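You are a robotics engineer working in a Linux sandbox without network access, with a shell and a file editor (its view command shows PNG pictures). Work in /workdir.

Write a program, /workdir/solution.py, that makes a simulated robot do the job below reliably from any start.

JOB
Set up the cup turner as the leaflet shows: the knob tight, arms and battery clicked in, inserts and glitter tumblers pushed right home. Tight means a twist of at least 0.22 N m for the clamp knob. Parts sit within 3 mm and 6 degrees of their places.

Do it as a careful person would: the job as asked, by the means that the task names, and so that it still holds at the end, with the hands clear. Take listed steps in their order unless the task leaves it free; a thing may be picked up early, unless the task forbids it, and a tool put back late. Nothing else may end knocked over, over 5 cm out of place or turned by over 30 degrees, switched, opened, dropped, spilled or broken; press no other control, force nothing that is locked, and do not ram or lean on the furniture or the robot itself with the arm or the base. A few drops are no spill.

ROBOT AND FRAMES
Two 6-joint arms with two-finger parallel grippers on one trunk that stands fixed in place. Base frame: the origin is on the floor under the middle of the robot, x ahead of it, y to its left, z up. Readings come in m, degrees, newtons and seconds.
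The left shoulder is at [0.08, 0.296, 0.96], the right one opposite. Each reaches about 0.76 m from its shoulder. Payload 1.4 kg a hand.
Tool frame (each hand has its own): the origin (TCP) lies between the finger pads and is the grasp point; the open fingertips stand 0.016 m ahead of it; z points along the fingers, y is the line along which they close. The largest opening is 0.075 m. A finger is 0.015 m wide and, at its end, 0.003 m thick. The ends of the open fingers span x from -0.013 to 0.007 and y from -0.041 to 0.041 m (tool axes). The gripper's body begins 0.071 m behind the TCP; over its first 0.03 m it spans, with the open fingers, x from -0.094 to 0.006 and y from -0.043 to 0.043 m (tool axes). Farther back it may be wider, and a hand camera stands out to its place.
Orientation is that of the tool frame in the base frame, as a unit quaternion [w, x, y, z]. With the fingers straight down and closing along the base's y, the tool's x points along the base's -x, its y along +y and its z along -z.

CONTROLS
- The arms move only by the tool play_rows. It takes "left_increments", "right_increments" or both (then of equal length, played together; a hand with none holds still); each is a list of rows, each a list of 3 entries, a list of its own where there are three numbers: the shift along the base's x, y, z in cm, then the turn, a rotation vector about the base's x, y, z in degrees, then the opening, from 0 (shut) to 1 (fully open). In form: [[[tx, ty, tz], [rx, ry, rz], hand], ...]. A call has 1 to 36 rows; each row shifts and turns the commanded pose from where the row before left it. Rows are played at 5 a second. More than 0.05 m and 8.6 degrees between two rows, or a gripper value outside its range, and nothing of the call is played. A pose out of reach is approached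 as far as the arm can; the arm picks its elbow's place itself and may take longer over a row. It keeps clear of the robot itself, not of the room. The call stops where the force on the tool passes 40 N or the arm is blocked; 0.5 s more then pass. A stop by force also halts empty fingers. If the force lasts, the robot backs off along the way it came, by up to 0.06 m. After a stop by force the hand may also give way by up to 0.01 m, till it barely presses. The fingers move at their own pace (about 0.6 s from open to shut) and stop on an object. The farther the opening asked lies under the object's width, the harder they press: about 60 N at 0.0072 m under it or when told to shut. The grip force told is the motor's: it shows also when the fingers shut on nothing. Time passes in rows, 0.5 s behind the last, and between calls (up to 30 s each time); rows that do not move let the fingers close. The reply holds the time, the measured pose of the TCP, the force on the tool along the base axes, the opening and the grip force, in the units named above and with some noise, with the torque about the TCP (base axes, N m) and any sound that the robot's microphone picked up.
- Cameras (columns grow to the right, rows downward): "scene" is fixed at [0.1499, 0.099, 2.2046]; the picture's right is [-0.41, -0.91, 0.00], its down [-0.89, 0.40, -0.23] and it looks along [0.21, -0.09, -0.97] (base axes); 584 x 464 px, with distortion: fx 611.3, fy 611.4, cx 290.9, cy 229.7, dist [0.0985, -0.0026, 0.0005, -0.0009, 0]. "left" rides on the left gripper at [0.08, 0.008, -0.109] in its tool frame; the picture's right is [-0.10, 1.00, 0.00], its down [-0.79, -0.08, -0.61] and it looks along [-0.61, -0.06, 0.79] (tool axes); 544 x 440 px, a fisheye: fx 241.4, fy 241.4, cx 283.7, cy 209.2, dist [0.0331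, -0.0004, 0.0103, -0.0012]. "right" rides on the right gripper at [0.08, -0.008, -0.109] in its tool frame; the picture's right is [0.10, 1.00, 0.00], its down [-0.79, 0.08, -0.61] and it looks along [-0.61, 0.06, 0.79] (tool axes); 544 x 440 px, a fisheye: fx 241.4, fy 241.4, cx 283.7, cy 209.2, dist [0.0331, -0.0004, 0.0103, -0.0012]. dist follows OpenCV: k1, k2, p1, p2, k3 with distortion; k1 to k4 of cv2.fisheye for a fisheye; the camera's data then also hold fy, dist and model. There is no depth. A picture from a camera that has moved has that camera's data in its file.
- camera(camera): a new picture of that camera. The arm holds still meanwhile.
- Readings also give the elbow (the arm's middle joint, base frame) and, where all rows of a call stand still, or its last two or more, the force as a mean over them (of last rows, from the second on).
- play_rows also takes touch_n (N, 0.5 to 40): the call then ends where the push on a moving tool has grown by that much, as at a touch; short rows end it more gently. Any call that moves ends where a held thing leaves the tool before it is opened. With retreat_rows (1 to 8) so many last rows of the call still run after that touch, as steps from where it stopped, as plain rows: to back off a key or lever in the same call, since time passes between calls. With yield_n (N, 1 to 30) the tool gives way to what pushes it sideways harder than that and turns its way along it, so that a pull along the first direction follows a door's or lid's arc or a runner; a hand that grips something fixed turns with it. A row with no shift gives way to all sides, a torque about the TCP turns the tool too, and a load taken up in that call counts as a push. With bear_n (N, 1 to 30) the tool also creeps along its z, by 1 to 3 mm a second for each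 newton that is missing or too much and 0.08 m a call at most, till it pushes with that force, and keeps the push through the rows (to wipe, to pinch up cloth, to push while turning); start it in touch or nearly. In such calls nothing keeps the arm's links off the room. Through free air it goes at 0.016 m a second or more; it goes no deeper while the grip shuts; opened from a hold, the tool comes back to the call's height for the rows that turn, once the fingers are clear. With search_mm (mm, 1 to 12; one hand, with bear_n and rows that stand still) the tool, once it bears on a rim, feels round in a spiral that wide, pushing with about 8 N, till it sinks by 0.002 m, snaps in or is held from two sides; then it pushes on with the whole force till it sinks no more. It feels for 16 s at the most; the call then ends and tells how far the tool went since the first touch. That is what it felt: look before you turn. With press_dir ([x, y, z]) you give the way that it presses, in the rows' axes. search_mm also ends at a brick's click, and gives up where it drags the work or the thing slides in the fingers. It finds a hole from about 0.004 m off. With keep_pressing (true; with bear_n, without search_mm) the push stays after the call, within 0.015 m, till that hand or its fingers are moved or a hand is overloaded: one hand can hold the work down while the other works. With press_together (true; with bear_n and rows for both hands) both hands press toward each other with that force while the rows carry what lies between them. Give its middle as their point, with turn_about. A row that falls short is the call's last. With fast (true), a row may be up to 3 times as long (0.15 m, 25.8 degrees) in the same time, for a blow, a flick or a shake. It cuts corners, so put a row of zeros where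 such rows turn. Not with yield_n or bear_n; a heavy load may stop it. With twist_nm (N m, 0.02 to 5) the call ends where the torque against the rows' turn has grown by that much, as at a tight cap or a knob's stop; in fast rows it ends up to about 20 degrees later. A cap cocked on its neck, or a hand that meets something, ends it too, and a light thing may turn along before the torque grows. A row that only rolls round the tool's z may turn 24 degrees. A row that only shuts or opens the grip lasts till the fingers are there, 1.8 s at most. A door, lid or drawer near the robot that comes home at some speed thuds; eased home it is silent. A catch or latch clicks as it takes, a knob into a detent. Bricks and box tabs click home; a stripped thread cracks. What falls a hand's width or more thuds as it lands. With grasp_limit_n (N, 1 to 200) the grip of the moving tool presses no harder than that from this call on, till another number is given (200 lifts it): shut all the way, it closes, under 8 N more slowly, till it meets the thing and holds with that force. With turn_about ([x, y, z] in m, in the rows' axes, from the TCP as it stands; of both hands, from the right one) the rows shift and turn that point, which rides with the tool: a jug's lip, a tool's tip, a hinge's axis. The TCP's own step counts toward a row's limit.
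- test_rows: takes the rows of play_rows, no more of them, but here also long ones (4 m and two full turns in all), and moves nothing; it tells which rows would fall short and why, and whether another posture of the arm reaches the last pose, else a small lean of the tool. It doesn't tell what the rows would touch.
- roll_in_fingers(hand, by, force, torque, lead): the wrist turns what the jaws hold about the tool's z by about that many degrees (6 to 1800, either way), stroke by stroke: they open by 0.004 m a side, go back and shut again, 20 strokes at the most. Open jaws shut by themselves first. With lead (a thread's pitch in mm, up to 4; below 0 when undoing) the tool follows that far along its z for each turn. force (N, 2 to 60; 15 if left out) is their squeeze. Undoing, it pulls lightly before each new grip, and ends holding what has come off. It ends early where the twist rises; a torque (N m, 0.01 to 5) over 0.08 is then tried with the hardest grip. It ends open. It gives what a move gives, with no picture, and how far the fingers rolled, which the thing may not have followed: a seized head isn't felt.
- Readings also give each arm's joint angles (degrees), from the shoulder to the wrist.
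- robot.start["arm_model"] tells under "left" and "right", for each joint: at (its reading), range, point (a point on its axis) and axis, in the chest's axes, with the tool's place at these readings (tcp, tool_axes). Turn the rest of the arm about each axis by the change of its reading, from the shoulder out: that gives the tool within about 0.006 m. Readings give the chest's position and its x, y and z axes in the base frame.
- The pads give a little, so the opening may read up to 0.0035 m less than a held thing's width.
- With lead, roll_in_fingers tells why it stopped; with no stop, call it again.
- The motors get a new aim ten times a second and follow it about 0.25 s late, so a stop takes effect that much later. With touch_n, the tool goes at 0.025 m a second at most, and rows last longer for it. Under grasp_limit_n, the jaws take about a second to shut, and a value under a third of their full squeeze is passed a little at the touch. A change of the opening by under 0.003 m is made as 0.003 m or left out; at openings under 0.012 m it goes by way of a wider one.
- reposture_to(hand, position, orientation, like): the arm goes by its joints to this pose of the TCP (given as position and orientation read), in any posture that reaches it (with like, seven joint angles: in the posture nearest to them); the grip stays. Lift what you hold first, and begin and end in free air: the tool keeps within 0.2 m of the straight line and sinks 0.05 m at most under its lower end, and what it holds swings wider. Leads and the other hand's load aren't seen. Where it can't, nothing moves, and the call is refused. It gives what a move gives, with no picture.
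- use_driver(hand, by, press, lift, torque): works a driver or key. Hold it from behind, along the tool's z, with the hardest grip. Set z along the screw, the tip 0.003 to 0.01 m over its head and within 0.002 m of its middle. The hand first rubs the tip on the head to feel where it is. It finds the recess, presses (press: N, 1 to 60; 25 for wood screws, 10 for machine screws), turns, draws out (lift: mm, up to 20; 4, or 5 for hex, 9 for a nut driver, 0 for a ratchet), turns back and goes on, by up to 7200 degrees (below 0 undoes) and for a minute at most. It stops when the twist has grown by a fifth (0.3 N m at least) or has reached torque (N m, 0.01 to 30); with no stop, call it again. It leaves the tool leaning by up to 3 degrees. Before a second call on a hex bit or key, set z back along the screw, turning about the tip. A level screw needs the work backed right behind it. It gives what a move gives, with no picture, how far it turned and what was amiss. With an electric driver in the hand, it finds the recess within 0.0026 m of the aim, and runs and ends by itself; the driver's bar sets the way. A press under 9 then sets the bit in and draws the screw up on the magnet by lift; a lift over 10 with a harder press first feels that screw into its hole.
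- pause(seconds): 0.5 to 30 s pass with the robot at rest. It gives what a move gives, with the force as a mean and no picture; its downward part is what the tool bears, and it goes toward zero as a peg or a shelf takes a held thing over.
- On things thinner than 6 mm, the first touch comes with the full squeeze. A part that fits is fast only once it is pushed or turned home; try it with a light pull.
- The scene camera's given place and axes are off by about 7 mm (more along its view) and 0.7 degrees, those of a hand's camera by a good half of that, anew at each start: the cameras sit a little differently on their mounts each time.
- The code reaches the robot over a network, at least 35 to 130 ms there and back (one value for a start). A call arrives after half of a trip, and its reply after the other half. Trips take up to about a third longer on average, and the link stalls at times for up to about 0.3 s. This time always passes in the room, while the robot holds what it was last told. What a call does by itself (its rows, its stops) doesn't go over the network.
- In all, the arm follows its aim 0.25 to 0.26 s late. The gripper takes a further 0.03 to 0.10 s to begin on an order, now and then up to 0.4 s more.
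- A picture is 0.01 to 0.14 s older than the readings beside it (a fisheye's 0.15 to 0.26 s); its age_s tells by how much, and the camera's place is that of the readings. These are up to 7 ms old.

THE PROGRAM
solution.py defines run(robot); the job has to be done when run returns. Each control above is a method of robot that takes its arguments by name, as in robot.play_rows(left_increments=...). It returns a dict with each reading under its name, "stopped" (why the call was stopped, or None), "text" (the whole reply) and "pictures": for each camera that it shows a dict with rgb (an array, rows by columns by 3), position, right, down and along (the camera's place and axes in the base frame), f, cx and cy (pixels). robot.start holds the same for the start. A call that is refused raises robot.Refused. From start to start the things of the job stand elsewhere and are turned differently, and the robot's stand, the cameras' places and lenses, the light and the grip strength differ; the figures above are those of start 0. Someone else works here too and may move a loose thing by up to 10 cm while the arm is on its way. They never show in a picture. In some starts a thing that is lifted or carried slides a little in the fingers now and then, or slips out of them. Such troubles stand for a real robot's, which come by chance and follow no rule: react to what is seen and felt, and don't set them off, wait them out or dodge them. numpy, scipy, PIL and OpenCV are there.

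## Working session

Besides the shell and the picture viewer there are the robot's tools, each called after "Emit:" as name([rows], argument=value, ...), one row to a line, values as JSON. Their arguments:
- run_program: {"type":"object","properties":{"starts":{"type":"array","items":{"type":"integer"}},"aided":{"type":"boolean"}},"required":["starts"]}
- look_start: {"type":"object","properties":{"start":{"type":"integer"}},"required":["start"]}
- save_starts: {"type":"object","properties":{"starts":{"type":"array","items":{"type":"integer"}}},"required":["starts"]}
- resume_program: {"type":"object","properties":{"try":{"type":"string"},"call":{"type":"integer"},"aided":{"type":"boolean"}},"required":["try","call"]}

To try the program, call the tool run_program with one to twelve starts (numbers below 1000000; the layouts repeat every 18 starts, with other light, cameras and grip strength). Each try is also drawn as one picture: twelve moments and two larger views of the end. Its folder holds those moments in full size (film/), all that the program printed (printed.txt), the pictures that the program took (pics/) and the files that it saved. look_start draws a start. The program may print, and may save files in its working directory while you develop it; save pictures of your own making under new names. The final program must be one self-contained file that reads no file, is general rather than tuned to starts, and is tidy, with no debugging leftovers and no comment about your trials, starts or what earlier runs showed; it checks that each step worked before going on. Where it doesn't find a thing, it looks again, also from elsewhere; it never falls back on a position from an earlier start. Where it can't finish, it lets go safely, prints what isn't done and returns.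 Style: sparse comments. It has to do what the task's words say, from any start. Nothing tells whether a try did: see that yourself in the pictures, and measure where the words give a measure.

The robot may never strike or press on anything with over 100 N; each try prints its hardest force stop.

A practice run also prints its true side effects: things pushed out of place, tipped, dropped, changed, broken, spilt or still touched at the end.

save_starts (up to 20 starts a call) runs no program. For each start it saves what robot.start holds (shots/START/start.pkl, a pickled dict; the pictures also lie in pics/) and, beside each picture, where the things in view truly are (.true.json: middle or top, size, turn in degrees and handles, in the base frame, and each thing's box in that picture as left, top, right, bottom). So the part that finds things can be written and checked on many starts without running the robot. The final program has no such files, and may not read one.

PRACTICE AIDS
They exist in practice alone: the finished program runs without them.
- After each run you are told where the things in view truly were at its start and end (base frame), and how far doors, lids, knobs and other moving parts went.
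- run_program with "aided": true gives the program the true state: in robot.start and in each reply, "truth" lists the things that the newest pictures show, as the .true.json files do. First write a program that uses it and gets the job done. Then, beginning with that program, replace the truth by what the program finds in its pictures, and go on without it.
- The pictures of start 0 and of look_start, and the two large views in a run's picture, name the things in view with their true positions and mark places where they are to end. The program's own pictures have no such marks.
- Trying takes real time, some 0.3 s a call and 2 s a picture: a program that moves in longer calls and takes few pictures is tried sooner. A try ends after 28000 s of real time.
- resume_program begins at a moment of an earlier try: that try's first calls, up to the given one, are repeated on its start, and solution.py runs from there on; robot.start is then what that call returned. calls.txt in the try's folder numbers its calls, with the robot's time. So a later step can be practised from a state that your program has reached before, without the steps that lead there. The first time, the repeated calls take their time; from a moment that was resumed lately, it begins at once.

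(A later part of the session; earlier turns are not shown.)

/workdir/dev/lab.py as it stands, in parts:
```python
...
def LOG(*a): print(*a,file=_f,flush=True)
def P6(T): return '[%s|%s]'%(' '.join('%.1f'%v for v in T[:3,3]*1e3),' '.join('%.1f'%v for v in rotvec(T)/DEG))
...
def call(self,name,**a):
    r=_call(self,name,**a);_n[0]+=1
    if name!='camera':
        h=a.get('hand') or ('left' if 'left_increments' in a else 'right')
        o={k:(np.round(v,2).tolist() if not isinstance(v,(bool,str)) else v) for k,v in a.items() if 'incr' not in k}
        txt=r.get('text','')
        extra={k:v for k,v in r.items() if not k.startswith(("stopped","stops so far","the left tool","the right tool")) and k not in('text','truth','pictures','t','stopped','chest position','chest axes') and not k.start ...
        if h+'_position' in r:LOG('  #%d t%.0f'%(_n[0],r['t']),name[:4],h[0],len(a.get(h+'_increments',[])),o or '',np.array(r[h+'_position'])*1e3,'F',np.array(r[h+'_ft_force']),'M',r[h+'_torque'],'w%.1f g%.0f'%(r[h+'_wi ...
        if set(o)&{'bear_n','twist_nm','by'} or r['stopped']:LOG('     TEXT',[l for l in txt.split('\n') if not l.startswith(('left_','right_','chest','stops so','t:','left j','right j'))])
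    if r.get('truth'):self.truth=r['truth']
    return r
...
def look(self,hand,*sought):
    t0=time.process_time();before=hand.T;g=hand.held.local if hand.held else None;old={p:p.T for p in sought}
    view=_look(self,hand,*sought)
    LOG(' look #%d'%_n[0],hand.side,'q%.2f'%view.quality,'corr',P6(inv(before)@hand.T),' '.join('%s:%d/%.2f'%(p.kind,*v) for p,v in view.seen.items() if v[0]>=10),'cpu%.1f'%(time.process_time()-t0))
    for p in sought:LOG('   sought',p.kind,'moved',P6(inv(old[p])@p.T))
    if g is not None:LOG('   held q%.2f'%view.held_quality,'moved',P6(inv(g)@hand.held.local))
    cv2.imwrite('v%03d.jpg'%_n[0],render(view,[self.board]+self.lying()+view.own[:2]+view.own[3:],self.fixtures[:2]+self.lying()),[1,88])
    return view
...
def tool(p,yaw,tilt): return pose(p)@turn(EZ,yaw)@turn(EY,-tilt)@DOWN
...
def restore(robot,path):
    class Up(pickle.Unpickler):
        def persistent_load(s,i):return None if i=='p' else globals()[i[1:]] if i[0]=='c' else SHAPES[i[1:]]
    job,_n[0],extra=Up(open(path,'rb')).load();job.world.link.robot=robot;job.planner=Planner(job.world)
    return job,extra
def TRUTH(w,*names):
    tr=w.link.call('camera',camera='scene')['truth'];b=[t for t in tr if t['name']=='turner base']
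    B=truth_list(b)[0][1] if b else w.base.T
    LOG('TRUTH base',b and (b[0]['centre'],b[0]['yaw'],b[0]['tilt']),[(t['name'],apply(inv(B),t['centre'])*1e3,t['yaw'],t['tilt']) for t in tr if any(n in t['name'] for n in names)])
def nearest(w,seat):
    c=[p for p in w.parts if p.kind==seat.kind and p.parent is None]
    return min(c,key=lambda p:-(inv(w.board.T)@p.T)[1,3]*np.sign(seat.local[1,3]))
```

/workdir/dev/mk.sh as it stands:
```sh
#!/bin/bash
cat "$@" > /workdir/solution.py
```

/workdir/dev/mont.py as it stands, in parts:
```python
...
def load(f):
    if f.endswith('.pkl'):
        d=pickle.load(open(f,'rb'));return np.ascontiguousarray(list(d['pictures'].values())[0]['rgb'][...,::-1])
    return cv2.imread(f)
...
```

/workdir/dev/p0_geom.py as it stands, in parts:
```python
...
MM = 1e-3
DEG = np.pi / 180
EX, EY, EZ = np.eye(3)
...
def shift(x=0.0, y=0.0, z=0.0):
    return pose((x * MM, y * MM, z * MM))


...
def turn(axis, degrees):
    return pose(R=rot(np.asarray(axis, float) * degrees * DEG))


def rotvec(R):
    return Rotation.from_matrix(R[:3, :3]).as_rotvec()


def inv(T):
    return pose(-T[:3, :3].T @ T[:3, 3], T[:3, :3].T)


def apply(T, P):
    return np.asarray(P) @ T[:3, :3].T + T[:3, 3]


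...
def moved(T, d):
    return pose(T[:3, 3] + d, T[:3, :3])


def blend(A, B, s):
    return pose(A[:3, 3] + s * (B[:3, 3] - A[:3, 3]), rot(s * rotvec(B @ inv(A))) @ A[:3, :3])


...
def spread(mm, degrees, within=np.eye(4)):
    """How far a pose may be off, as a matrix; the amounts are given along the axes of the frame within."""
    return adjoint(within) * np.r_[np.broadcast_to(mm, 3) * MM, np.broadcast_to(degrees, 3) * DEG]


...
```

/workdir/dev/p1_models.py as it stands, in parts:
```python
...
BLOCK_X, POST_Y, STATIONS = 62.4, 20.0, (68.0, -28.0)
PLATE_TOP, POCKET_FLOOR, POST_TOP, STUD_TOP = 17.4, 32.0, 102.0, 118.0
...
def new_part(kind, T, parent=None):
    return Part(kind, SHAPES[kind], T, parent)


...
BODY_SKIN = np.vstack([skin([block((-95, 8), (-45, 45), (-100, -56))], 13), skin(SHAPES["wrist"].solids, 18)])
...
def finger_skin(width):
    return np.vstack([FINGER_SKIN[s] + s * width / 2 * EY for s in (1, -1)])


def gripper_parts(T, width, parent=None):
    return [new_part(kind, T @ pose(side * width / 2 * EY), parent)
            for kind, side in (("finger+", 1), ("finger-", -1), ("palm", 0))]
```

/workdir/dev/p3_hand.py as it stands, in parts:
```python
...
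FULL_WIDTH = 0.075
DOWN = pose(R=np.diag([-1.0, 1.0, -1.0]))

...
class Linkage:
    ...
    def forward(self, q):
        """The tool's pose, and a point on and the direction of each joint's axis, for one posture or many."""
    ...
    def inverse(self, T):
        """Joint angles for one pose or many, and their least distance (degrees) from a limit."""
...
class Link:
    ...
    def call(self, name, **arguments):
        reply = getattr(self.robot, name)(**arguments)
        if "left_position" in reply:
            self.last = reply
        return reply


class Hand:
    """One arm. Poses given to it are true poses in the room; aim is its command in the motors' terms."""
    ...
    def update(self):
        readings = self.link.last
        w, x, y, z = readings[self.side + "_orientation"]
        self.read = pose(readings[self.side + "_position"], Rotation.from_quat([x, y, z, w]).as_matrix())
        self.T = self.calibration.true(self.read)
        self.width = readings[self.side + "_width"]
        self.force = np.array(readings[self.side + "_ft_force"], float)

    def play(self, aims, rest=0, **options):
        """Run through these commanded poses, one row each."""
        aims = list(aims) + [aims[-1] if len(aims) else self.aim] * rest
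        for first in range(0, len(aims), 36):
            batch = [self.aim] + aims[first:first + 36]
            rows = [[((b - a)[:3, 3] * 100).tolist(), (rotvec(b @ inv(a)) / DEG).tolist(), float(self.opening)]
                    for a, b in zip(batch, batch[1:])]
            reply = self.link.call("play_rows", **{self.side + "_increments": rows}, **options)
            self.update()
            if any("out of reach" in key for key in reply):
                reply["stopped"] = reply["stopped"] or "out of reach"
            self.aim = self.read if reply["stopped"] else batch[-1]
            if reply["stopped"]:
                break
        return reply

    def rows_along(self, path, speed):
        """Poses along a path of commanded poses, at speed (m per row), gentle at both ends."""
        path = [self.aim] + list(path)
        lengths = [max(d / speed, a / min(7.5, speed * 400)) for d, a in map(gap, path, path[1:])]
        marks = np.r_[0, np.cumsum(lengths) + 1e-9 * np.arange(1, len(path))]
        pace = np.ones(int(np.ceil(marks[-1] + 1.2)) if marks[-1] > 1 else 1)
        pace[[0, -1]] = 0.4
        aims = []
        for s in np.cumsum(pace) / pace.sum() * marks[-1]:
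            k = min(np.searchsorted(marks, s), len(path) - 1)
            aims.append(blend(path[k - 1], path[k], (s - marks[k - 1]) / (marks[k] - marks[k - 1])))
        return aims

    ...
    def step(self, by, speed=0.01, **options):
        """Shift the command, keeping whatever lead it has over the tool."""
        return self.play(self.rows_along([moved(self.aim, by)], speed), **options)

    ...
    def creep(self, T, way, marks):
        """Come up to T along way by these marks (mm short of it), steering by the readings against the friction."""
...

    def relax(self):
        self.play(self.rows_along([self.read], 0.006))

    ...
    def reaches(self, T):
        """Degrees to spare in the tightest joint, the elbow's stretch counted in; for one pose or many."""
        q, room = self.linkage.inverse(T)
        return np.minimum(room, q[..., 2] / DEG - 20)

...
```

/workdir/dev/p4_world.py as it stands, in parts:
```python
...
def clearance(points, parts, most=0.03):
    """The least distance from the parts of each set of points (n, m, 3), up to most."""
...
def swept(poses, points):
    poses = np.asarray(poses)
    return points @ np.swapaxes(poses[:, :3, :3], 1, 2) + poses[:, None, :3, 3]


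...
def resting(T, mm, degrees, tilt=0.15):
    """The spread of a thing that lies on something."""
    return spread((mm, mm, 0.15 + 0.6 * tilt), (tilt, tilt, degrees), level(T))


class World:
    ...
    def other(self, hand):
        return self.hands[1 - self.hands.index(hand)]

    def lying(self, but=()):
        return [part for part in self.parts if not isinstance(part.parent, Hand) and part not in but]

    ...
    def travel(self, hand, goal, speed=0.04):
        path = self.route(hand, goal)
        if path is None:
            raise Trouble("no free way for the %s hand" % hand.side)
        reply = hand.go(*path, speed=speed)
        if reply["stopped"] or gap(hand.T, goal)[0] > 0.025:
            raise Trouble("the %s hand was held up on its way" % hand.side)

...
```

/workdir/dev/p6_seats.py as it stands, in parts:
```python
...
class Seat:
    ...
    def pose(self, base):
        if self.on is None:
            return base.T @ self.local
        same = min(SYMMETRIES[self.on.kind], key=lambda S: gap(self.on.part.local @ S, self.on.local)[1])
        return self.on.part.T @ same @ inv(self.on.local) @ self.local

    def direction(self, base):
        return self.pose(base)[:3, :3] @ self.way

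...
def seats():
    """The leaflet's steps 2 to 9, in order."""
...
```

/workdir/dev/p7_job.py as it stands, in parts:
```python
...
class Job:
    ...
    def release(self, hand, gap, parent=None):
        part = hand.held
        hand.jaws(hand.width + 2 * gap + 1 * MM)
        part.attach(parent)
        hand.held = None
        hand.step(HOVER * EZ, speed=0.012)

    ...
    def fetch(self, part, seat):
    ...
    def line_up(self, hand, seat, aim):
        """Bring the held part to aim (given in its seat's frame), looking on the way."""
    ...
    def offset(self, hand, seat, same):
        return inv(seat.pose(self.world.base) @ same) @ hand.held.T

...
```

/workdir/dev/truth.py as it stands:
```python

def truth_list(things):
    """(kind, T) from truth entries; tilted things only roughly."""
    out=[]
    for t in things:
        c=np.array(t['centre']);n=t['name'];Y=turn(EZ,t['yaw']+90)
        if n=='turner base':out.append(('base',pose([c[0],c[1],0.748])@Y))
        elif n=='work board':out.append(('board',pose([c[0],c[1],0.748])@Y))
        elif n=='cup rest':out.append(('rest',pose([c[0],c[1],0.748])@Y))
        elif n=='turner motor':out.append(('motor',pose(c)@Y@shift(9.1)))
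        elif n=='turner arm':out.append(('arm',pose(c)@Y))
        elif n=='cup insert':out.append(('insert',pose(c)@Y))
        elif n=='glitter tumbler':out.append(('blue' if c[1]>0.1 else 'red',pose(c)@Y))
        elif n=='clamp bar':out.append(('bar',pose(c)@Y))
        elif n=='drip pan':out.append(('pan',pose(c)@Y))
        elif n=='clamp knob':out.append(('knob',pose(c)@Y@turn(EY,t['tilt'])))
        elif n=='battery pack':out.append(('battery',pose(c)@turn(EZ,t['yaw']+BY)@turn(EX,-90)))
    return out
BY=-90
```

```bash
cd /workdir
python3 - <<'EOF'
s=open('dev/p3_hand.py').read()
s=s.replace('''    def relax(self):''','''    def strained(self, aim, force, point):
        """The command under which the soft joints, at rest under aim, press with this force at that point."""
        q = self.linkage.inverse(aim)[0]
        _, points, axes = self.linkage.forward(q)
        return self.linkage.forward(q + (axes * np.cross(point - points, force)).sum(1) / STIFFNESS)[0]

    def relax(self):''')
s=s.replace('''DOWN = pose''','''STIFFNESS = np.array([200.0, 170.0, 150.0, 16.0, 12.0, 9.0])
DOWN = pose''',1)
open('dev/p3_hand.py','w').write(s)
EOF
cat > tmp/hold.py <<'EOF'

def leaning(point, yaw, tilt, roll=0):
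    return pose(point) @ turn(EZ, yaw) @ turn(EY, -tilt) @ DOWN @ turn(EZ, roll) @ shift(z=-16)

def plan_hold(w, worker, poses, seat):
    helper=w.other(worker);base=w.base
    bulk=[]
    for T in poses:bulk+=gripper_parts(T,worker.width+0.016)+[new_part('wrist',T),new_part(worker.held.kind,T@worker.held.local)]
    best=None
    spots=[(BLOCK_X,y,104) for y in(-45,-25,65,85)]+[(x,y,PLATE_TOP) for x in(-80,-30,15) for y in(-105,-80,110)]
    C=[(p,leaning(apply(base.T,np.array(p)*MM),yaw,tilt,roll)) for p in spots for yaw in range(-90,91,15) for tilt in(0,15,30,45) for roll in(-30,0,30)]
    T=np.array([c[1] for c in C]);room=helper.reaches(T);k=np.nonzero(room>8)[0]
    pts=np.vstack([finger_skin(0.012),BODY_SKIN]);high=pts[pts[:,2]<0.006]
    c1=clearance(swept(T[k],pts),bulk,0.05);c2=clearance(swept(T[k],high),w.fixtures+w.lying())
    ok=(c1>0.02)&(c2>0.004)
    cost=np.array([abs(C[i][0][1]-seat.local[1,3]*1e3)/100+(1+T[i][2,2])*3+5/room[i] for i in k])-c1*20
    cost[~ok]=np.inf;i=k[cost.argmin()];LOG('HOLD',C[i][0],ok.sum(),cost.min(),c1[cost.argmin()],np.degrees(np.arccos(-T[i][2,2])))
    return T[i] if ok.any() else None

def hold(w,helper,T,force=25):
    helper.opening=0.012/.075;w.travel(helper,moved(T,0.015*EZ));helper.creep(T,-EZ,(9,5,2,-1))
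    helper.free=helper.aim;tip=apply(helper.T,(0,0,0.016))
    helper.play([helper.strained(helper.free,-EZ*f,tip) for f in np.linspace(0,force,6)[1:]]);LOG('HOLDING',P6(inv(T)@helper.T))

def unhold(w,helper):
    helper.play(helper.rows_along([helper.free],0.004));helper.step(0.04*EZ)

def push(job,h,seat,same,most,step,name):
    w=job.world;base=w.base;way=seat.direction(base);A0=h.aim;p0=h.T[:3,3].copy();point=h.held.T[:3,3].copy()
    soft=(h.strained(A0,way,point)-A0)[:3,3]@way;LOG('soft',soft)
    force,depth,going=0.0,0.0,1.0
    for k in range(60):
        aim=h.strained(moved(A0,way*(depth+going*step)),way*(force+(1-going)*step/soft),point+way*depth)
        r=h.play(h.rows_along([aim],0.004))
        now=(h.T[:3,3]-p0)@way;force+=(step-(now-depth))/soft;going=float(np.clip((now-depth)/step,0,1));depth=now
        LOG('OFF',P6(job.offset(h,seat,same)),'force %.1f'%force,'held',P6(w.other(h).T)[:20])
        if k%4==3:TRUTH(w,name)
        if force>most or r['stopped']:break
    TRUTH(w,name)
    h.play([h.strained(moved(A0,way*depth),way*f,point+way*depth) for f in np.linspace(force,0,6)[1:]]);LOG('OFF',P6(job.offset(h,seat,same)))
EOF
cat > tmp/e12.py <<'EOF'

def run(robot):
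    job,x=restore(robot,'/workdir/runs/013_start15/ck_210.pkl');w=job.world;L,R=w.hands;base=w.base;_n[0]=232
    w.link.last=robot.start;L.update();L.aim=L.read;L.opening=1.0
    w.travel(L,tool((0.40,0.1,0.92),0,20));base.slack=resting(base.T,2,2);w.look(L,base)
    for seat,name in zip(job.seats[6::2],('turner arm','insert','tumbler')):
        part=nearest(w,seat)
        move=job.fetch(part,seat);h=move.hand;o=w.other(h)
        same=inv(seat.pose(base))@move.place.T;same[:3,3]=0
        G=seat.pose(base)@same@inv(part.local);way=seat.direction(base)
        T=plan_hold(w,h,[moved(G,-way*s) for s in(0,seat.engaged/2,seat.engaged+0.02)],seat)
        hold(w,o,T)
        job.line_up(h,seat,pose(-(seat.engaged+0.002)*EX)@same);LOG('OFF',P6(job.offset(h,seat,same)))
        push(job,h,seat,same,20,0.0025 if seat.kind=='arm' else 0.005,name)
        w.look(h,base)
        job.release(h,move.gaps[1],base);unhold(w,o);seat.part=part;part.slack=spread(2,1.5);w.look(h,base,part)
        LOG('PART',P6(part.local));TRUTH(w,name)
        w.travel(h,tool(apply(base.T,(-0.03,0.03,0.16)),-20*np.sign(h.T[1,3]),20));w.look(h,base,part);LOG('PART',P6(part.local))
EOF
python3 - <<'EOF'
s=open('/workdir/dev/lab.py').read()
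s=s.replace('''if any(n in t['name'] for n in names)])''','''if any(n in t['name'] for n in names) and abs(apply(inv(B),t['centre'])[1])<0.12])''').replace("(t['name'],apply(inv(B)","(t['name'][-6:],apply(inv(B)")
open('/workdir/dev/lab.py','w').write(s)
EOF
dev/mk.sh dev/p[0-7]*.py dev/truth.py dev/lab.py tmp/hold.py tmp/e12.py
```

```text
(no output)
```

Emit:
resume_program(try="013_start15", call=232, aided=true)

```text
start 15: the program crashed; ended at 492 s after 116 calls; force stops 1, the hardest at 56 N; side effects: none; picture: runs/020_start15/film.png
truly, at the start (base frame, m): turner base middle [0.433, 0.044, 0.807], turned -89.0 degrees; turner motor middle [0.494, 0.231, 0.779], turned -89.0 degrees; drip pan middle [0.434, 0.434, 0.756], turned -51.0 degrees; cup insert middle [0.325, 0.32, 0.778], turned -89.0 degrees; glitter tumbler middle [0.45, -0.233, 0.783], turned -89.0 degrees; turner motor middle [0.487, -0.123, 0.779], turned 1.0 degrees; drip pan middle [0.39, -0.374, 0.756], turned 3.0 degrees; cup insert middle [0.339, -0.236, 0.778], turned -89.0 degrees; glitter tumbler middle [0.436, 0.322, 0.783], turned -89.0 degrees; clamp bar middle [0.287, 0.086, 0.753], turned -89.0 degrees; turner arm middle [0.341, 0.214, 0.76], turned -89.0 degrees; turner arm middle [0.35, -0.13, 0.76], turned -89.0 degrees; clamp knob middle [0.311, -0.071, 0.758], turned 97.0 degrees; battery pack middle [0.245, -0.147, 0.761], turned -179.0 degrees; work board middle [0.418, 0.044, 0.744], turned -89.0 degrees; cup rest middle [0.405, -0.234, 0.753], turned -89.0 degrees
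truly, at the end (base frame, m): turner base middle [0.528, 0.053, 0.806], turned -91.0 degrees; turner motor middle [0.583, 0.12, 0.809], turned -91.0 degrees; drip pan middle [0.434, 0.434, 0.756], turned -51.0 degrees; cup insert middle [0.326, 0.32, 0.778], turned -89.0 degrees; glitter tumbler middle [0.45, -0.233, 0.783], turned -89.0 degrees; turner motor middle [0.581, 0.024, 0.809], turned -91.0 degrees; drip pan middle [0.39, -0.374, 0.756], turned 3.0 degrees; cup insert middle [0.339, -0.236, 0.778], turned -89.0 degrees; glitter tumbler middle [0.437, 0.323, 0.783], turned -89.0 degrees; clamp bar middle [0.591, 0.072, 0.845], turned -91.0 degrees; turner arm middle [0.514, 0.121, 0.819], turned -91.0 degrees; turner arm middle [0.35, -0.13, 0.76], turned -89.0 degrees; clamp knob middle [0.591, 0.072, 0.86], turned 76.0 degrees; battery pack middle [0.245, -0.147, 0.761], turned -179.0 degrees; work board middle [0.419, 0.044, 0.744], turned -89.0 degrees; cup rest middle [0.405, -0.234, 0.753], turned -89.0 degrees
Traceback (most recent call last):
  File "solution.py", line 1442, in run
    move=job.fetch(part,seat);h=move.hand;o=w.other(h)
  File "solution.py", line 1251, in fetch
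    move = self.planner.next_move(part, seat.places(self.world.base))
  File "solution.py", line 1166, in next_move
    raise Trouble("no way to take the " + part.kind)
<run_path>.Trouble: no way to take the insert
```

```bash
cd /workdir; python3 dev/show.py runs/020_start15 0 999 0 | cut -c1-200
```

```text
MOVE arm 5.481068601071433 [('left', (0.024), ((0.008), (0.008)))]
HOLD (-80, -80, 17.4) 267 0.7456672709702215 0.0456656669979668 14.999999999999996
 #252 t421 play r 5 [352.1 -40.2 780.2] F [-1.7 -3.9 18.3] w12.3 g0 stopped in row 5 (right hand): the force on the tool passed its limit at 56 N (the readings are from after the stop)
HOLDING [0.7 0.6 -3.4|-0.3 0.5 -0.1]
OFF [-20.0 0.3 -0.3|-0.1 0.0 -0.1]  < #262 F [-3.1 0.5 0.9] w23.2 g57
soft 0.003928698383524835
OFF [-16.9 -0.3 0.7|-0.1 -0.2 0.1] force -0.1 held [349.1 -38.3 784.7|-  < #263 F [-6.3 3.2 0.7] w23.2 g57
OFF [-15.1 -0.1 0.1|-0.1 -0.1 0.1] force 0.0 held [349.1 -38.3 784.7|-  < #264 F [-3.6 1.2 0.2] w23.2 g57
OFF [-12.1 -0.2 0.3|-0.1 0.0 0.1] force -0.1 held [349.1 -38.3 784.7|-  < #265 F [-3.9 2. 0.3] w23.2 g57
OFF [-9.7 0.0 -0.1|-0.0 0.0 0.1] force -0.1 held [349.1 -38.3 784.7|-  < #266 F [-2.3 0.5 0.7] w23.2 g57
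TRUTH base ([0.433, 0.046, 0.807], -88.0, 0) [('er arm', ([-23.7, 66.9, 72. ]), -88.0, 90)]
OFF [-7.6 0.4 -0.3|-0.1 0.0 0.1] force 0.0 held [349.1 -38.3 784.7|-  < #268 F [-6.6 2.6 0.3] w23.2 g57
OFF [-4.6 -0.1 0.6|-0.1 -0.1 0.1] force -0.1 held [349.1 -38.3 784.7|-  < #269 F [-4.8 1.9 -1.5] w23.2 g57
OFF [-2.7 0.0 0.0|-0.0 0.1 0.1] force 0.1 held [349.1 -38.3 784.7|-  < #270 F [-3.8 1.2 0.3] w23.2 g57
OFF [-1.4 0.0 0.2|0.0 0.3 0.0] force 0.4 held [349.1 -38.3 784.7|-  < #271 F [ 3. -1.6 1.2] w23.2 g58
TRUTH base ([0.433, 0.046, 0.807], -88.0, 0) [('er arm', ([-15.7, 66.6, 72. ]), -88.0, 90)]
OFF [-1.1 0.5 -0.2|0.1 0.4 -0.1] force 0.9 held [349.1 -38.3 784.7|-  < #273 F [-5.3 2.8 2.3] w23.2 g57
OFF [-0.7 0.9 0.5|0.1 0.3 -0.2] force 1.4 held [349.1 -38.3 784.7|-  < #274 F [-2.9 -0.1 -1.5] w23.2 g57
OFF [-0.6 1.0 0.1|0.0 0.1 -0.1] force 2.1 held [349.1 -38.3 784.7|-  < #275 F [-1.6 -3.2 4.1] w23.2 g57
OFF [-0.4 1.0 0.4|-0.1 0.1 -0.1] force 2.6 held [349.1 -38.3 784.7|-  < #276 F [-0.7 -2.1 1.1] w23.2 g57
TRUTH base ([0.433, 0.046, 0.807], -88.0, 0) [('er arm', ([-15.7, 67.6, 72. ]), -88.0, 90)]
OFF [-0.1 1.2 0.3|-0.3 0.0 -0.3] force 3.2 held [349.1 -38.3 784.7|-  < #278 F [-1.8 -3.4 1.4] w23.2 g57
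OFF [-0.1 0.7 0.4|-0.2 0.3 -0.2] force 3.8 held [349.1 -38.3 784.7|-  < #279 F [-9.4 4.3 0.6] w23.2 g57
OFF [0.2 1.0 0.4|-0.2 0.4 -0.2] force 4.4 held [349.1 -38.3 784.7|-  < #280 F [-3.5 -1.6 2.2] w23.2 g58
OFF [0.4 1.0 0.5|-0.1 0.5 -0.1] force 5.0 held [349.1 -38.3 784.7|-  < #281 F [-8.1 1.2 2. ] w23.2 g57
TRUTH base ([0.433, 0.046, 0.807], -88.0, 0) [('er arm', ([-15.7, 67.6, 72. ]), -88.0, 90)]
OFF [0.6 1.0 1.0|-0.1 0.4 0.1] force 5.6 held [349.1 -38.3 784.7|-  < #283 F [-9.1 1.2 0.6] w23.2 g57
OFF [0.8 1.0 1.4|-0.0 0.6 0.0] force 6.1 held [349.1 -38.3 784.7|-  < #284 F [-10.6 2.7 -0.6] w23.2 g57
OFF [1.0 1.1 1.7|-0.0 0.6 0.1] force 6.7 held [349.1 -38.3 784.7|-  < #285 F [-8.8 0.9 -1.5] w23.2 g57
OFF [1.2 1.0 1.0|-0.0 0.5 0.1] force 7.3 held [349.1 -38.3 784.7|-  < #286 F [-14.8 3.2 0.8] w23.2 g57
TRUTH base ([0.434, 0.046, 0.807], -89.0, 0) [('er arm', ([-17.8, 67.3, 72. ]), -88.0, 89)]
OFF [1.3 1.1 1.4|-0.0 0.4 0.0] force 7.9 held [349.1 -38.3 784.7|-  < #288 F [-6.4 -0.9 -1. ] w23.2 g57
OFF [1.5 1.2 1.6|-0.2 0.3 0.2] force 8.5 held [349.1 -38.3 784.7|-  < #289 F [-9.1 -1.3 -1.2] w23.2 g57
OFF [1.7 1.0 2.0|-0.0 0.4 0.1] force 9.1 held [349.1 -38.3 784.7|-  < #290 F [-12.1 1.1 -0.8] w23.2 g57
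OFF [1.9 1.2 2.2|-0.1 0.5 -0.0] force 9.7 held [349.1 -38.3 784.7|-  < #291 F [-9.8 0.5 -0.7] w23.2 g57
TRUTH base ([0.434, 0.046, 0.807], -89.0, 0) [('er arm', ([-17.8, 67.3, 73. ]), -88.0, 89)]
OFF [2.2 1.2 2.7|-0.2 0.4 0.2] force 10.2 held [349.1 -38.3 784.7|-  < #293 F [-8.6 -2.2 -1.9] w23.2 g57
OFF [2.6 1.1 2.8|-0.1 0.5 0.1] force 10.8 held [349.1 -38.3 784.7|-  < #294 F [-6.2 -2.7 -1.9] w23.2 g57
OFF [9.5 -2.6 2.5|-1.1 -1.0 -0.2] force 9.7 held [349.1 -38.3 784.7|-  < #295 F [-4.2 -3.5 -8. ] w23.2 g57
OFF [10.2 -2.2 2.4|-0.6 0.9 -0.3] force 10.1 held [349.1 -38.3 784.7|-  < #296 F [-14.1 0.1 -2.9] w23.2 g57
TRUTH base ([0.439, 0.043, 0.807], -91.0, 0) [('er arm', ([-17.1, 65.7, 73. ]), -89.0, 89)]
OFF [10.6 -1.9 2.6|-0.9 0.7 -0.2] force 10.6 held [349.1 -38.3 784.7|-  < #298 F [-6.7 -4.9 -0.6] w23.2 g57
OFF [10.7 -1.8 2.8|-1.0 0.7 -0.3] force 11.3 held [349.1 -38.3 784.7|-  < #299 F [-11.8 -2.9 -3.9] w23.2 g57
OFF [10.9 -1.7 2.8|-1.0 0.7 -0.4] force 11.8 held [349.1 -38.3 784.7|-  < #300 F [-15.4 -0.2 -4.4] w23.2 g57
OFF [11.6 -2.2 3.2|-1.0 0.7 -0.4] force 12.3 held [349.1 -38.3 784.7|-  < #301 F [-10.5 -3.5 -4.9] w23.2 g57
TRUTH base ([0.439, 0.043, 0.807], -91.0, 0) [('er arm', ([-16.1, 65.7, 73. ]), -89.0, 89)]
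OFF [13.0 -2.2 3.1|-0.8 0.6 -0.6] force 12.6 held [349.1 -38.3 784.7|-  < #303 F [-15.1 -1. -5.1] w23.2 g58
OFF [15.4 -1.9 3.1|-0.7 0.6 -0.9] force 12.6 held [349.1 -38.3 784.7|-  < #304 F [-9.3 -5.1 -3.2] w23.2 g57
OFF [16.2 -1.9 2.7|-0.7 0.7 -1.0] force 13.0 held [349.1 -38.3 784.7|-  < #305 F [-20.3 1.2 -5.1] w23.2 g57
OFF [19.0 -1.8 3.3|-0.8 0.2 -1.4] force 13.0 held [349.1 -38.3 784.7|-  < #306 F [-7.4 -7.3 -3.9] w23.2 g58
TRUTH base ([0.444, 0.043, 0.807], -93.0, 0) [('er arm', ([-16.4, 65.2, 73. ]), -90.0, 89)]
OFF [20.7 -1.7 2.6|-0.7 0.5 -1.8] force 13.2 held [349.1 -38.3 784.7|-  < #308 F [-17.8 -0.3 -3.9] w23.2 g57
OFF [23.1 -1.4 3.2|-0.7 0.6 -2.3] force 13.2 held [349.1 -38.3 784.7|-  < #309 F [-14.7 -1.2 -5.4] w23.2 g58
OFF [25.6 -1.3 3.1|-0.4 0.6 -2.7] force 13.2 held [349.1 -38.3 784.7|-  < #310 F [-15.9 0. -4.5] w23.2 g57
OFF [27.4 -1.2 3.6|-0.5 0.7 -3.0] force 13.4 held [349.1 -38.3 784.7|-  < #311 F [-17.8 -0.3 -8.1] w23.2 g57
TRUTH base ([0.45, 0.044, 0.807], -95.0, 0) [('er arm', ([-16.7, 64.8, 73. ]), -92.0, 89)]
OFF [29.1 -1.3 3.9|-0.4 0.8 -3.2] force 13.6 held [349.1 -38.3 784.7|-  < #313 F [-5.6 -5.7 -4.2] w23.2 g58
OFF [30.7 -1.1 4.0|-0.4 0.9 -3.2] force 13.8 held [349.1 -38.3 784.7|-  < #314 F [-7.4 -3.5 -4.3] w23.2 g57
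OFF [32.2 -1.2 3.5|-0.3 0.9 -3.3] force 14.1 held [349.1 -38.3 784.7|-  < #315 F [-17.6 0.8 -6.1] w23.2 g57
OFF [32.6 -0.9 3.2|-0.3 0.9 -3.4] force 14.6 held [349.1 -38.3 784.7|-  < #316 F [-16.3 -2.6 -1.7] w23.2 g57
TRUTH base ([0.454, 0.044, 0.807], -96.0, 0) [('er arm', ([-16.9, 65.6, 73. ]), -93.0, 89)]
 #318 t467 play l 1 [486.9 110. 829.5] F [-5.8 -6.4 -2.4] w23.2 g58 {'heard': 'snap'}
OFF [35.1 -1.3 3.7|-0.3 0.3 -3.6] force 14.6 held [349.1 -38.3 784.7|-
OFF [37.6 -1.2 3.5|-0.1 0.7 -3.8] force 14.6 held [349.1 -38.3 784.7|-  < #319 F [-17.9 0.2 -6.3] w23.5 g57
OFF [40.0 -1.0 3.3|-0.1 0.7 -4.2] force 14.6 held [349.1 -38.3 784.7|-  < #320 F [-18.8 0.7 -4.8] w23.5 g56
OFF [42.7 -0.8 3.5|-0.1 0.8 -4.4] force 14.6 held [349.1 -38.3 784.7|-  < #321 F [-17.9 1.3 -5. ] w23.5 g57
TRUTH base ([0.462, 0.045, 0.807], -97.0, 0) [('er arm', ([-15.1, 65.6, 73. ]), -95.0, 89)]
OFF [45.2 -0.7 3.5|-0.1 0.8 -4.8] force 14.6 held [349.1 -38.3 784.7|-  < #323 F [-16.7 0.5 -3.5] w23.5 g57
OFF [47.7 -0.6 3.3|-0.0 0.8 -5.0] force 14.6 held [349.1 -38.3 784.7|-  < #324 F [-21.8 4. -3.8] w23.5 g57
OFF [49.9 -0.4 3.7|-0.0 0.8 -5.1] force 14.7 held [349.1 -38.3 784.7|-  < #325 F [-16.7 -0.1 -3.8] w23.5 g57
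OFF [52.3 -0.1 3.8|0.0 0.8 -5.3] force 14.7 held [349.1 -38.3 784.7|-  < #326 F [-17.7 -0.1 -4.9] w23.5 g57
TRUTH base ([0.469, 0.046, 0.807], -99.0, 0) [('er arm', ([-15.4, 65.4, 73. ]), -96.0, 89)]
OFF [54.8 -0.3 3.9|0.1 0.8 -5.4] force 14.7 held [349.1 -38.3 784.7|-  < #328 F [-17.9 0.8 -5.8] w23.5 g57
OFF [72.2 5.3 6.1|0.6 -2.5 -2.2] force 11.0 held [349.1 -38.3 784.7|-  < #329 F [ 3.7 -2.9 -9.3] w23.5 g57
OFF [89.6 5.1 5.4|0.7 -3.3 -0.4] force 7.2 held [349.1 -38.3 784.7|-  < #330 F [-7.9 4.1 -5.4] w23.2 g57
OFF [98.3 3.2 1.9|-0.1 -1.1 -0.7] force 5.6 held [349.1 -38.3 784.7|-  < #331 F [-9. 4.8 -2.8] w23.2 g57
TRUTH base ([0.528, 0.053, 0.808], -90.0, 3) [('er arm', ([-15., 68., 74.]), -90.0, 87)]
OFF [100.5 4.3 2.7|0.1 0.3 -0.5] force 5.6 held [349.1 -38.3 784.7|-  < #333 F [-10.8 5. 0.9] w23.5 g57
OFF [101.4 4.6 3.0|0.2 0.6 -0.6] force 6.0 held [349.1 -38.3 784.7|-  < #334 F [-12.7 5.6 2.5] w23.5 g57
OFF [102.4 3.8 2.8|0.3 0.6 -0.7] force 6.4 held [349.1 -38.3 784.7|-  < #335 F [-16.6 8. 2.9] w23.5 g57
OFF [104.4 4.7 3.2|0.2 0.4 -1.2] force 6.5 held [349.1 -38.3 784.7|-  < #336 F [-16.3 7.1 -0.4] w23.5 g57
TRUTH base ([0.532, 0.053, 0.81], -91.0, 5) [('er arm', ([-14.2, 67.8, 76. ]), -91.0, 85)]
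TRUTH base ([0.532, 0.053, 0.81], -91.0, 5) [('er arm', ([-14.2, 67.8, 76. ]), -91.0, 85)]
OFF [102.2 2.5 2.0|0.3 0.6 -1.5]  < #339 F [1.8 0.7 7.1] w23.5 g56
PART [81.9 72.8 73.9|1.0 4.9 -2.1]
TRUTH base ([0.528, 0.053, 0.806], -91.0, 1) [('er arm', ([-15.2, 67.7, 71. ]), -91.0, 89)]
PART [82.1 72.4 73.9|1.0 4.7 -2.4]
```

```bash
cd /workdir
cat > tmp/k3.py <<'EOF'
import pickle,numpy as np,sys,glob
np.set_printoptions(precision=2,suppress=True,linewidth=200)
for f in glob.glob('runs/019*/D.pkl'):
  D=pickle.load(open(f,'rb'))
  for side in('left','right'):
    X=[];Y=[];F=[]
    for s,qa,q,T,W,(_,P,A) in D:
        if s==side:
            J=np.vstack([np.cross(A,T[:3,3]-P).T,A.T]);X.append(qa-q);Y.append(-J.T@W);F.append(W)
    X=np.array(X);Y=np.array(Y)
    print(side,'meanF',np.mean(F,0),'dq',np.degrees(X.mean(0)),'K0',(X*Y).sum(0)/(X*X).sum(0),'Kinv',(Y*Y).sum(0)/(X*Y).sum(0))
EOF
python3 tmp/k3.py;python3 dev/show.py runs/020_start15 247 253 2 | cut -c1-200
```

```text
left meanF [-2.5   2.71 30.07 -0.1  -0.01  0.09] dq [-0.    1.4   0.53 -2.84  0.9  -0.19] K0 [239.55 370.05 396.64  14.16  14.42   9.12] Kinv [376.97 383.97 481.93  17.86  17.32   9.8 ]
right meanF [-0.39 -1.73 28.24  0.09  0.07 -0.02] dq [ 0.06  1.48  1.22 -3.8   0.92  0.47] K0 [234.32 404.8  226.73  11.8   13.28   9.09] Kinv [390.71 410.67 247.32  13.3   15.75  10.79]
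left meanF [-1.91  1.65 28.51 -0.17 -0.13  0.09] dq [ 0.11  1.59  0.72 -3.29  0.99 -0.05] K0 [205.6  369.97 360.16  14.08  12.16   9.41] Kinv [243.88 372.08 395.04  15.18  14.67   9.76]
right meanF [-1.07 -1.28 24.89  0.01  0.02 -0.02] dq [ 0.04  1.43  0.85 -2.84  1.06  0.29] K0 [217.63 405.77 287.35  14.49  11.69  10.44] Kinv [365.12 413.04 325.69  18.15  13.31  14.01]
 #247 t416 play r 14 [353.2 -41.2 794. ] F [-0.7 -1.3 1.7] M [0.0, -0.01, 0.11] w12.3 g0
 #248 t417 play r 1 [353.5 -40.1 786.7] F [-0.3 0.1 2.1] M [0.0, 0.07, 0.03] w12.3 g0
 #249 t418 play r 1 [353. -39.9 782. ] F [-3.9 -4.3 2. ] M [0.03, -0.02, 0.02] w12.3 g0
 #250 t419 play r 1 [353.3 -40.4 781.9] F [0.5 0.6 4.3] M [0.0, -0.01, 0.03] w12.3 g0
 #251 t419 play r 1 [353.2 -40.6 780.5] F [-3.9 -3.8 15.4] M [-0.08, -0.09, -0.07] w12.6 g0
 #252 t421 play r 5 [352.1 -40.2 780.2] F [-1.7 -3.9 18.3] M [-0.06, 0.04, 0.01] w12.3 g0 stopped in row 5 (right hand): the force on the tool passed its limit at 56 N (the readings are from after the
HOLDING [0.7 0.6 -3.4|-0.3 0.5 -0.1]
 #253 t422 play l 4 [415.2 111.4 828.2] F [-2.8 1.9 0.8] M [0.0, 0.05, -0.03] w23.2 g57
```

```bash
cd /workdir; python3 - <<'EOF'
s=open('dev/p3_hand.py').read()
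s=s.replace('[200.0, 170.0, 150.0, 16.0, 12.0, 9.0]','[300.0, 390.0, 350.0, 15.0, 13.0, 9.5]')
a=s.index('    def play(self');b=s.index('    def rows_along')
s=s[:a]+'''    def play(self, aims, rest=0, beside=None, **options):
        """Run through these commanded poses, one row each; beside is another hand with its last command."""
        aims = list(aims) + [aims[-1] if len(aims) else self.aim] * rest
        plans = {self: aims}
        if beside:
            plans[beside[0]] = [blend(beside[0].aim, beside[1], (k + 1) / len(aims)) for k in range(len(aims))]
        for first in range(0, len(aims), 36):
            batches = {hand: [hand.aim] + plan[first:first + 36] for hand, plan in plans.items()}
            rows = {hand.side + "_increments": [
                [((b - a)[:3, 3] * 100).tolist(), (rotvec(b @ inv(a)) / DEG).tolist(), float(hand.opening)]
                for a, b in zip(batch, batch[1:])] for hand, batch in batches.items()}
            reply = self.link.call("play_rows", **rows, **options)
            if any("out of reach" in key for key in reply):
                reply["stopped"] = reply["stopped"] or "out of reach"
            for hand, batch in batches.items():
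                hand.update()
                hand.aim = hand.read if reply["stopped"] else batch[-1]
            if reply["stopped"]:
                break
        return reply

'''+s[b:]
open('dev/p3_hand.py','w').write(s)
s=open('dev/lab.py').read()
s=s.replace("""h=a.get('hand') or ('left' if 'left_increments' in a else 'right')""","""h=a.get('hand') or next((k[:-11] for k in a if 'incr' in k),'left')""")
open('dev/lab.py','w').write(s)
s=open('tmp/hold.py').read()
s=s.replace("spots=[(BLOCK_X,y,104) for y in(-45,-25,65,85)]+[(x,y,PLATE_TOP) for x in(-80,-30,15) for y in(-105,-80,110)]","spots=[(BLOCK_X,y,104) for y in(-45,-30,-12,52,70,85)]").replace("/100+(1+T","/30+(1+T")
a=s.index('def hold(');s=s[:a]+'''
def hold(w,helper,T,force=22):
    helper.opening=0.012/.075;w.travel(helper,moved(T,0.02*EZ));helper.creep(T,-EZ,(15,11,8))
    A0,z0=helper.aim,helper.T[2,3];helper.step(-0.008*EZ,speed=0.003)
    for f in(8,force):
        helper.free=moved(A0,(helper.T[2,3]-z0)*EZ);helper.tip=apply(helper.T,(0,0,0.016));helper.press=f
        helper.play(helper.rows_along([helper.strained(helper.free,-EZ*f,helper.tip)],0.004))
    LOG('HOLDING',P6(inv(T)@helper.T),helper.force)

def unhold(w,helper):
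    helper.play(helper.rows_along([helper.free],0.004));helper.step(0.04*EZ)

def push(job,h,seat,same,most,step,name):
    w=job.world;base=w.base;o=w.other(h);way=seat.direction(base);A0=h.aim;p0=h.T[:3,3].copy();point=h.held.T[:3,3].copy();o0=o.T
    soft=(h.strained(A0,way,point)-A0)[:3,3]@way;LOG('soft',soft)
    force,depth,going=0.0,0.0,1.0
    def both(d,f,n=0.004):
        return h.play(h.rows_along([h.strained(moved(A0,way*d),way*f,point+way*d)],n),beside=(o,o.strained(o.free,-EZ*o.press-0.6*way*f,o.tip)))
    for k in range(60):
        more=step if going>0.3 else 0.005
        r=both(depth+going*more,force+(1-going)*more/soft)
        now=(h.T[:3,3]-p0)@way;force+=(more-(now-depth))/soft;going=float(np.clip((now-depth)/more,0,1));depth=now
        x=job.offset(h,seat,same);LOG('OFF',P6(x),'force %.1f'%force,'held',((o.T-o0)[:3,3]*1e3))
        if k%4==3:TRUTH(w,name)
        if force>most or r['stopped'] or x[0,3]>0.02:break
    TRUTH(w,name)
    both(depth,0,0.008);LOG('OFF',P6(job.offset(h,seat,same)))
'''
open('tmp/hold.py','w').write(s)
EOF
dev/mk.sh dev/p[0-7]*.py dev/truth.py dev/lab.py tmp/hold.py tmp/e12.py
```

```text
(no output)
```

Emit:
resume_program(try="013_start15", call=232, aided=true)

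```text
start 15: the program crashed; ended at 576 s after 158 calls; force stops 0; side effects: turner cup1 is still touched; picture: runs/021_start15/film.png
truly, at the start (base frame, m): turner base middle [0.433, 0.044, 0.807], turned -89.0 degrees; turner motor middle [0.494, 0.231, 0.779], turned -89.0 degrees; drip pan middle [0.434, 0.434, 0.756], turned -51.0 degrees; cup insert middle [0.325, 0.32, 0.778], turned -89.0 degrees; glitter tumbler middle [0.45, -0.233, 0.783], turned -89.0 degrees; turner motor middle [0.487, -0.123, 0.779], turned 1.0 degrees; drip pan middle [0.39, -0.374, 0.756], turned 3.0 degrees; cup insert middle [0.339, -0.236, 0.778], turned -89.0 degrees; glitter tumbler middle [0.436, 0.322, 0.783], turned -89.0 degrees; clamp bar middle [0.287, 0.086, 0.753], turned -89.0 degrees; turner arm middle [0.341, 0.214, 0.76], turned -89.0 degrees; turner arm middle [0.35, -0.13, 0.76], turned -89.0 degrees; clamp knob middle [0.311, -0.071, 0.758], turned 97.0 degrees; battery pack middle [0.245, -0.147, 0.761], turned -179.0 degrees; work board middle [0.418, 0.044, 0.744], turned -89.0 degrees; cup rest middle [0.405, -0.234, 0.753], turned -89.0 degrees
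truly, at the end (base frame, m): turner base middle [0.491, 0.055, 0.807], turned -109.0 degrees; turner motor middle [0.564, 0.102, 0.81], turned -109.0 degrees; drip pan middle [0.434, 0.434, 0.756], turned -51.0 degrees; cup insert middle [0.434, 0.145, 0.817], turned -104.0 degrees; glitter tumbler middle [0.448, -0.234, 0.83], turned -89.0 degrees; turner motor middle [0.532, 0.012, 0.811], turned -109.0 degrees; drip pan middle [0.39, -0.374, 0.756], turned 3.0 degrees; cup insert middle [0.339, -0.236, 0.778], turned -89.0 degrees; glitter tumbler middle [0.437, 0.322, 0.783], turned -89.0 degrees; clamp bar middle [0.557, 0.054, 0.846], turned -110.0 degrees; turner arm middle [0.498, 0.124, 0.82], turned -109.0 degrees; turner arm middle [0.35, -0.13, 0.76], turned -89.0 degrees; clamp knob middle [0.557, 0.054, 0.861], turned 58.0 degrees; battery pack middle [0.245, -0.147, 0.761], turned -179.0 degrees; cup rest middle [0.405, -0.234, 0.753], turned -89.0 degrees; work board middle [0.419, 0.044, 0.744], turned -89.0 degrees
Traceback (most recent call last):
  File "solution.py", line 1457, in run
    hold(w,o,T)
    ~~~~^^^^^^^
  File "solution.py", line 1421, in hold
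    helper.opening=0.012/.075;w.travel(helper,moved(T,0.02*EZ));helper.creep(T,-EZ,(15,11,8))
                                              ~~~~~^^^^^^^^^^^
  File "solution.py", line 58, in moved
    return pose(T[:3, 3] + d, T[:3, :3])
                ~^^^^^^^
TypeError: 'NoneType' object is not subscriptable
```

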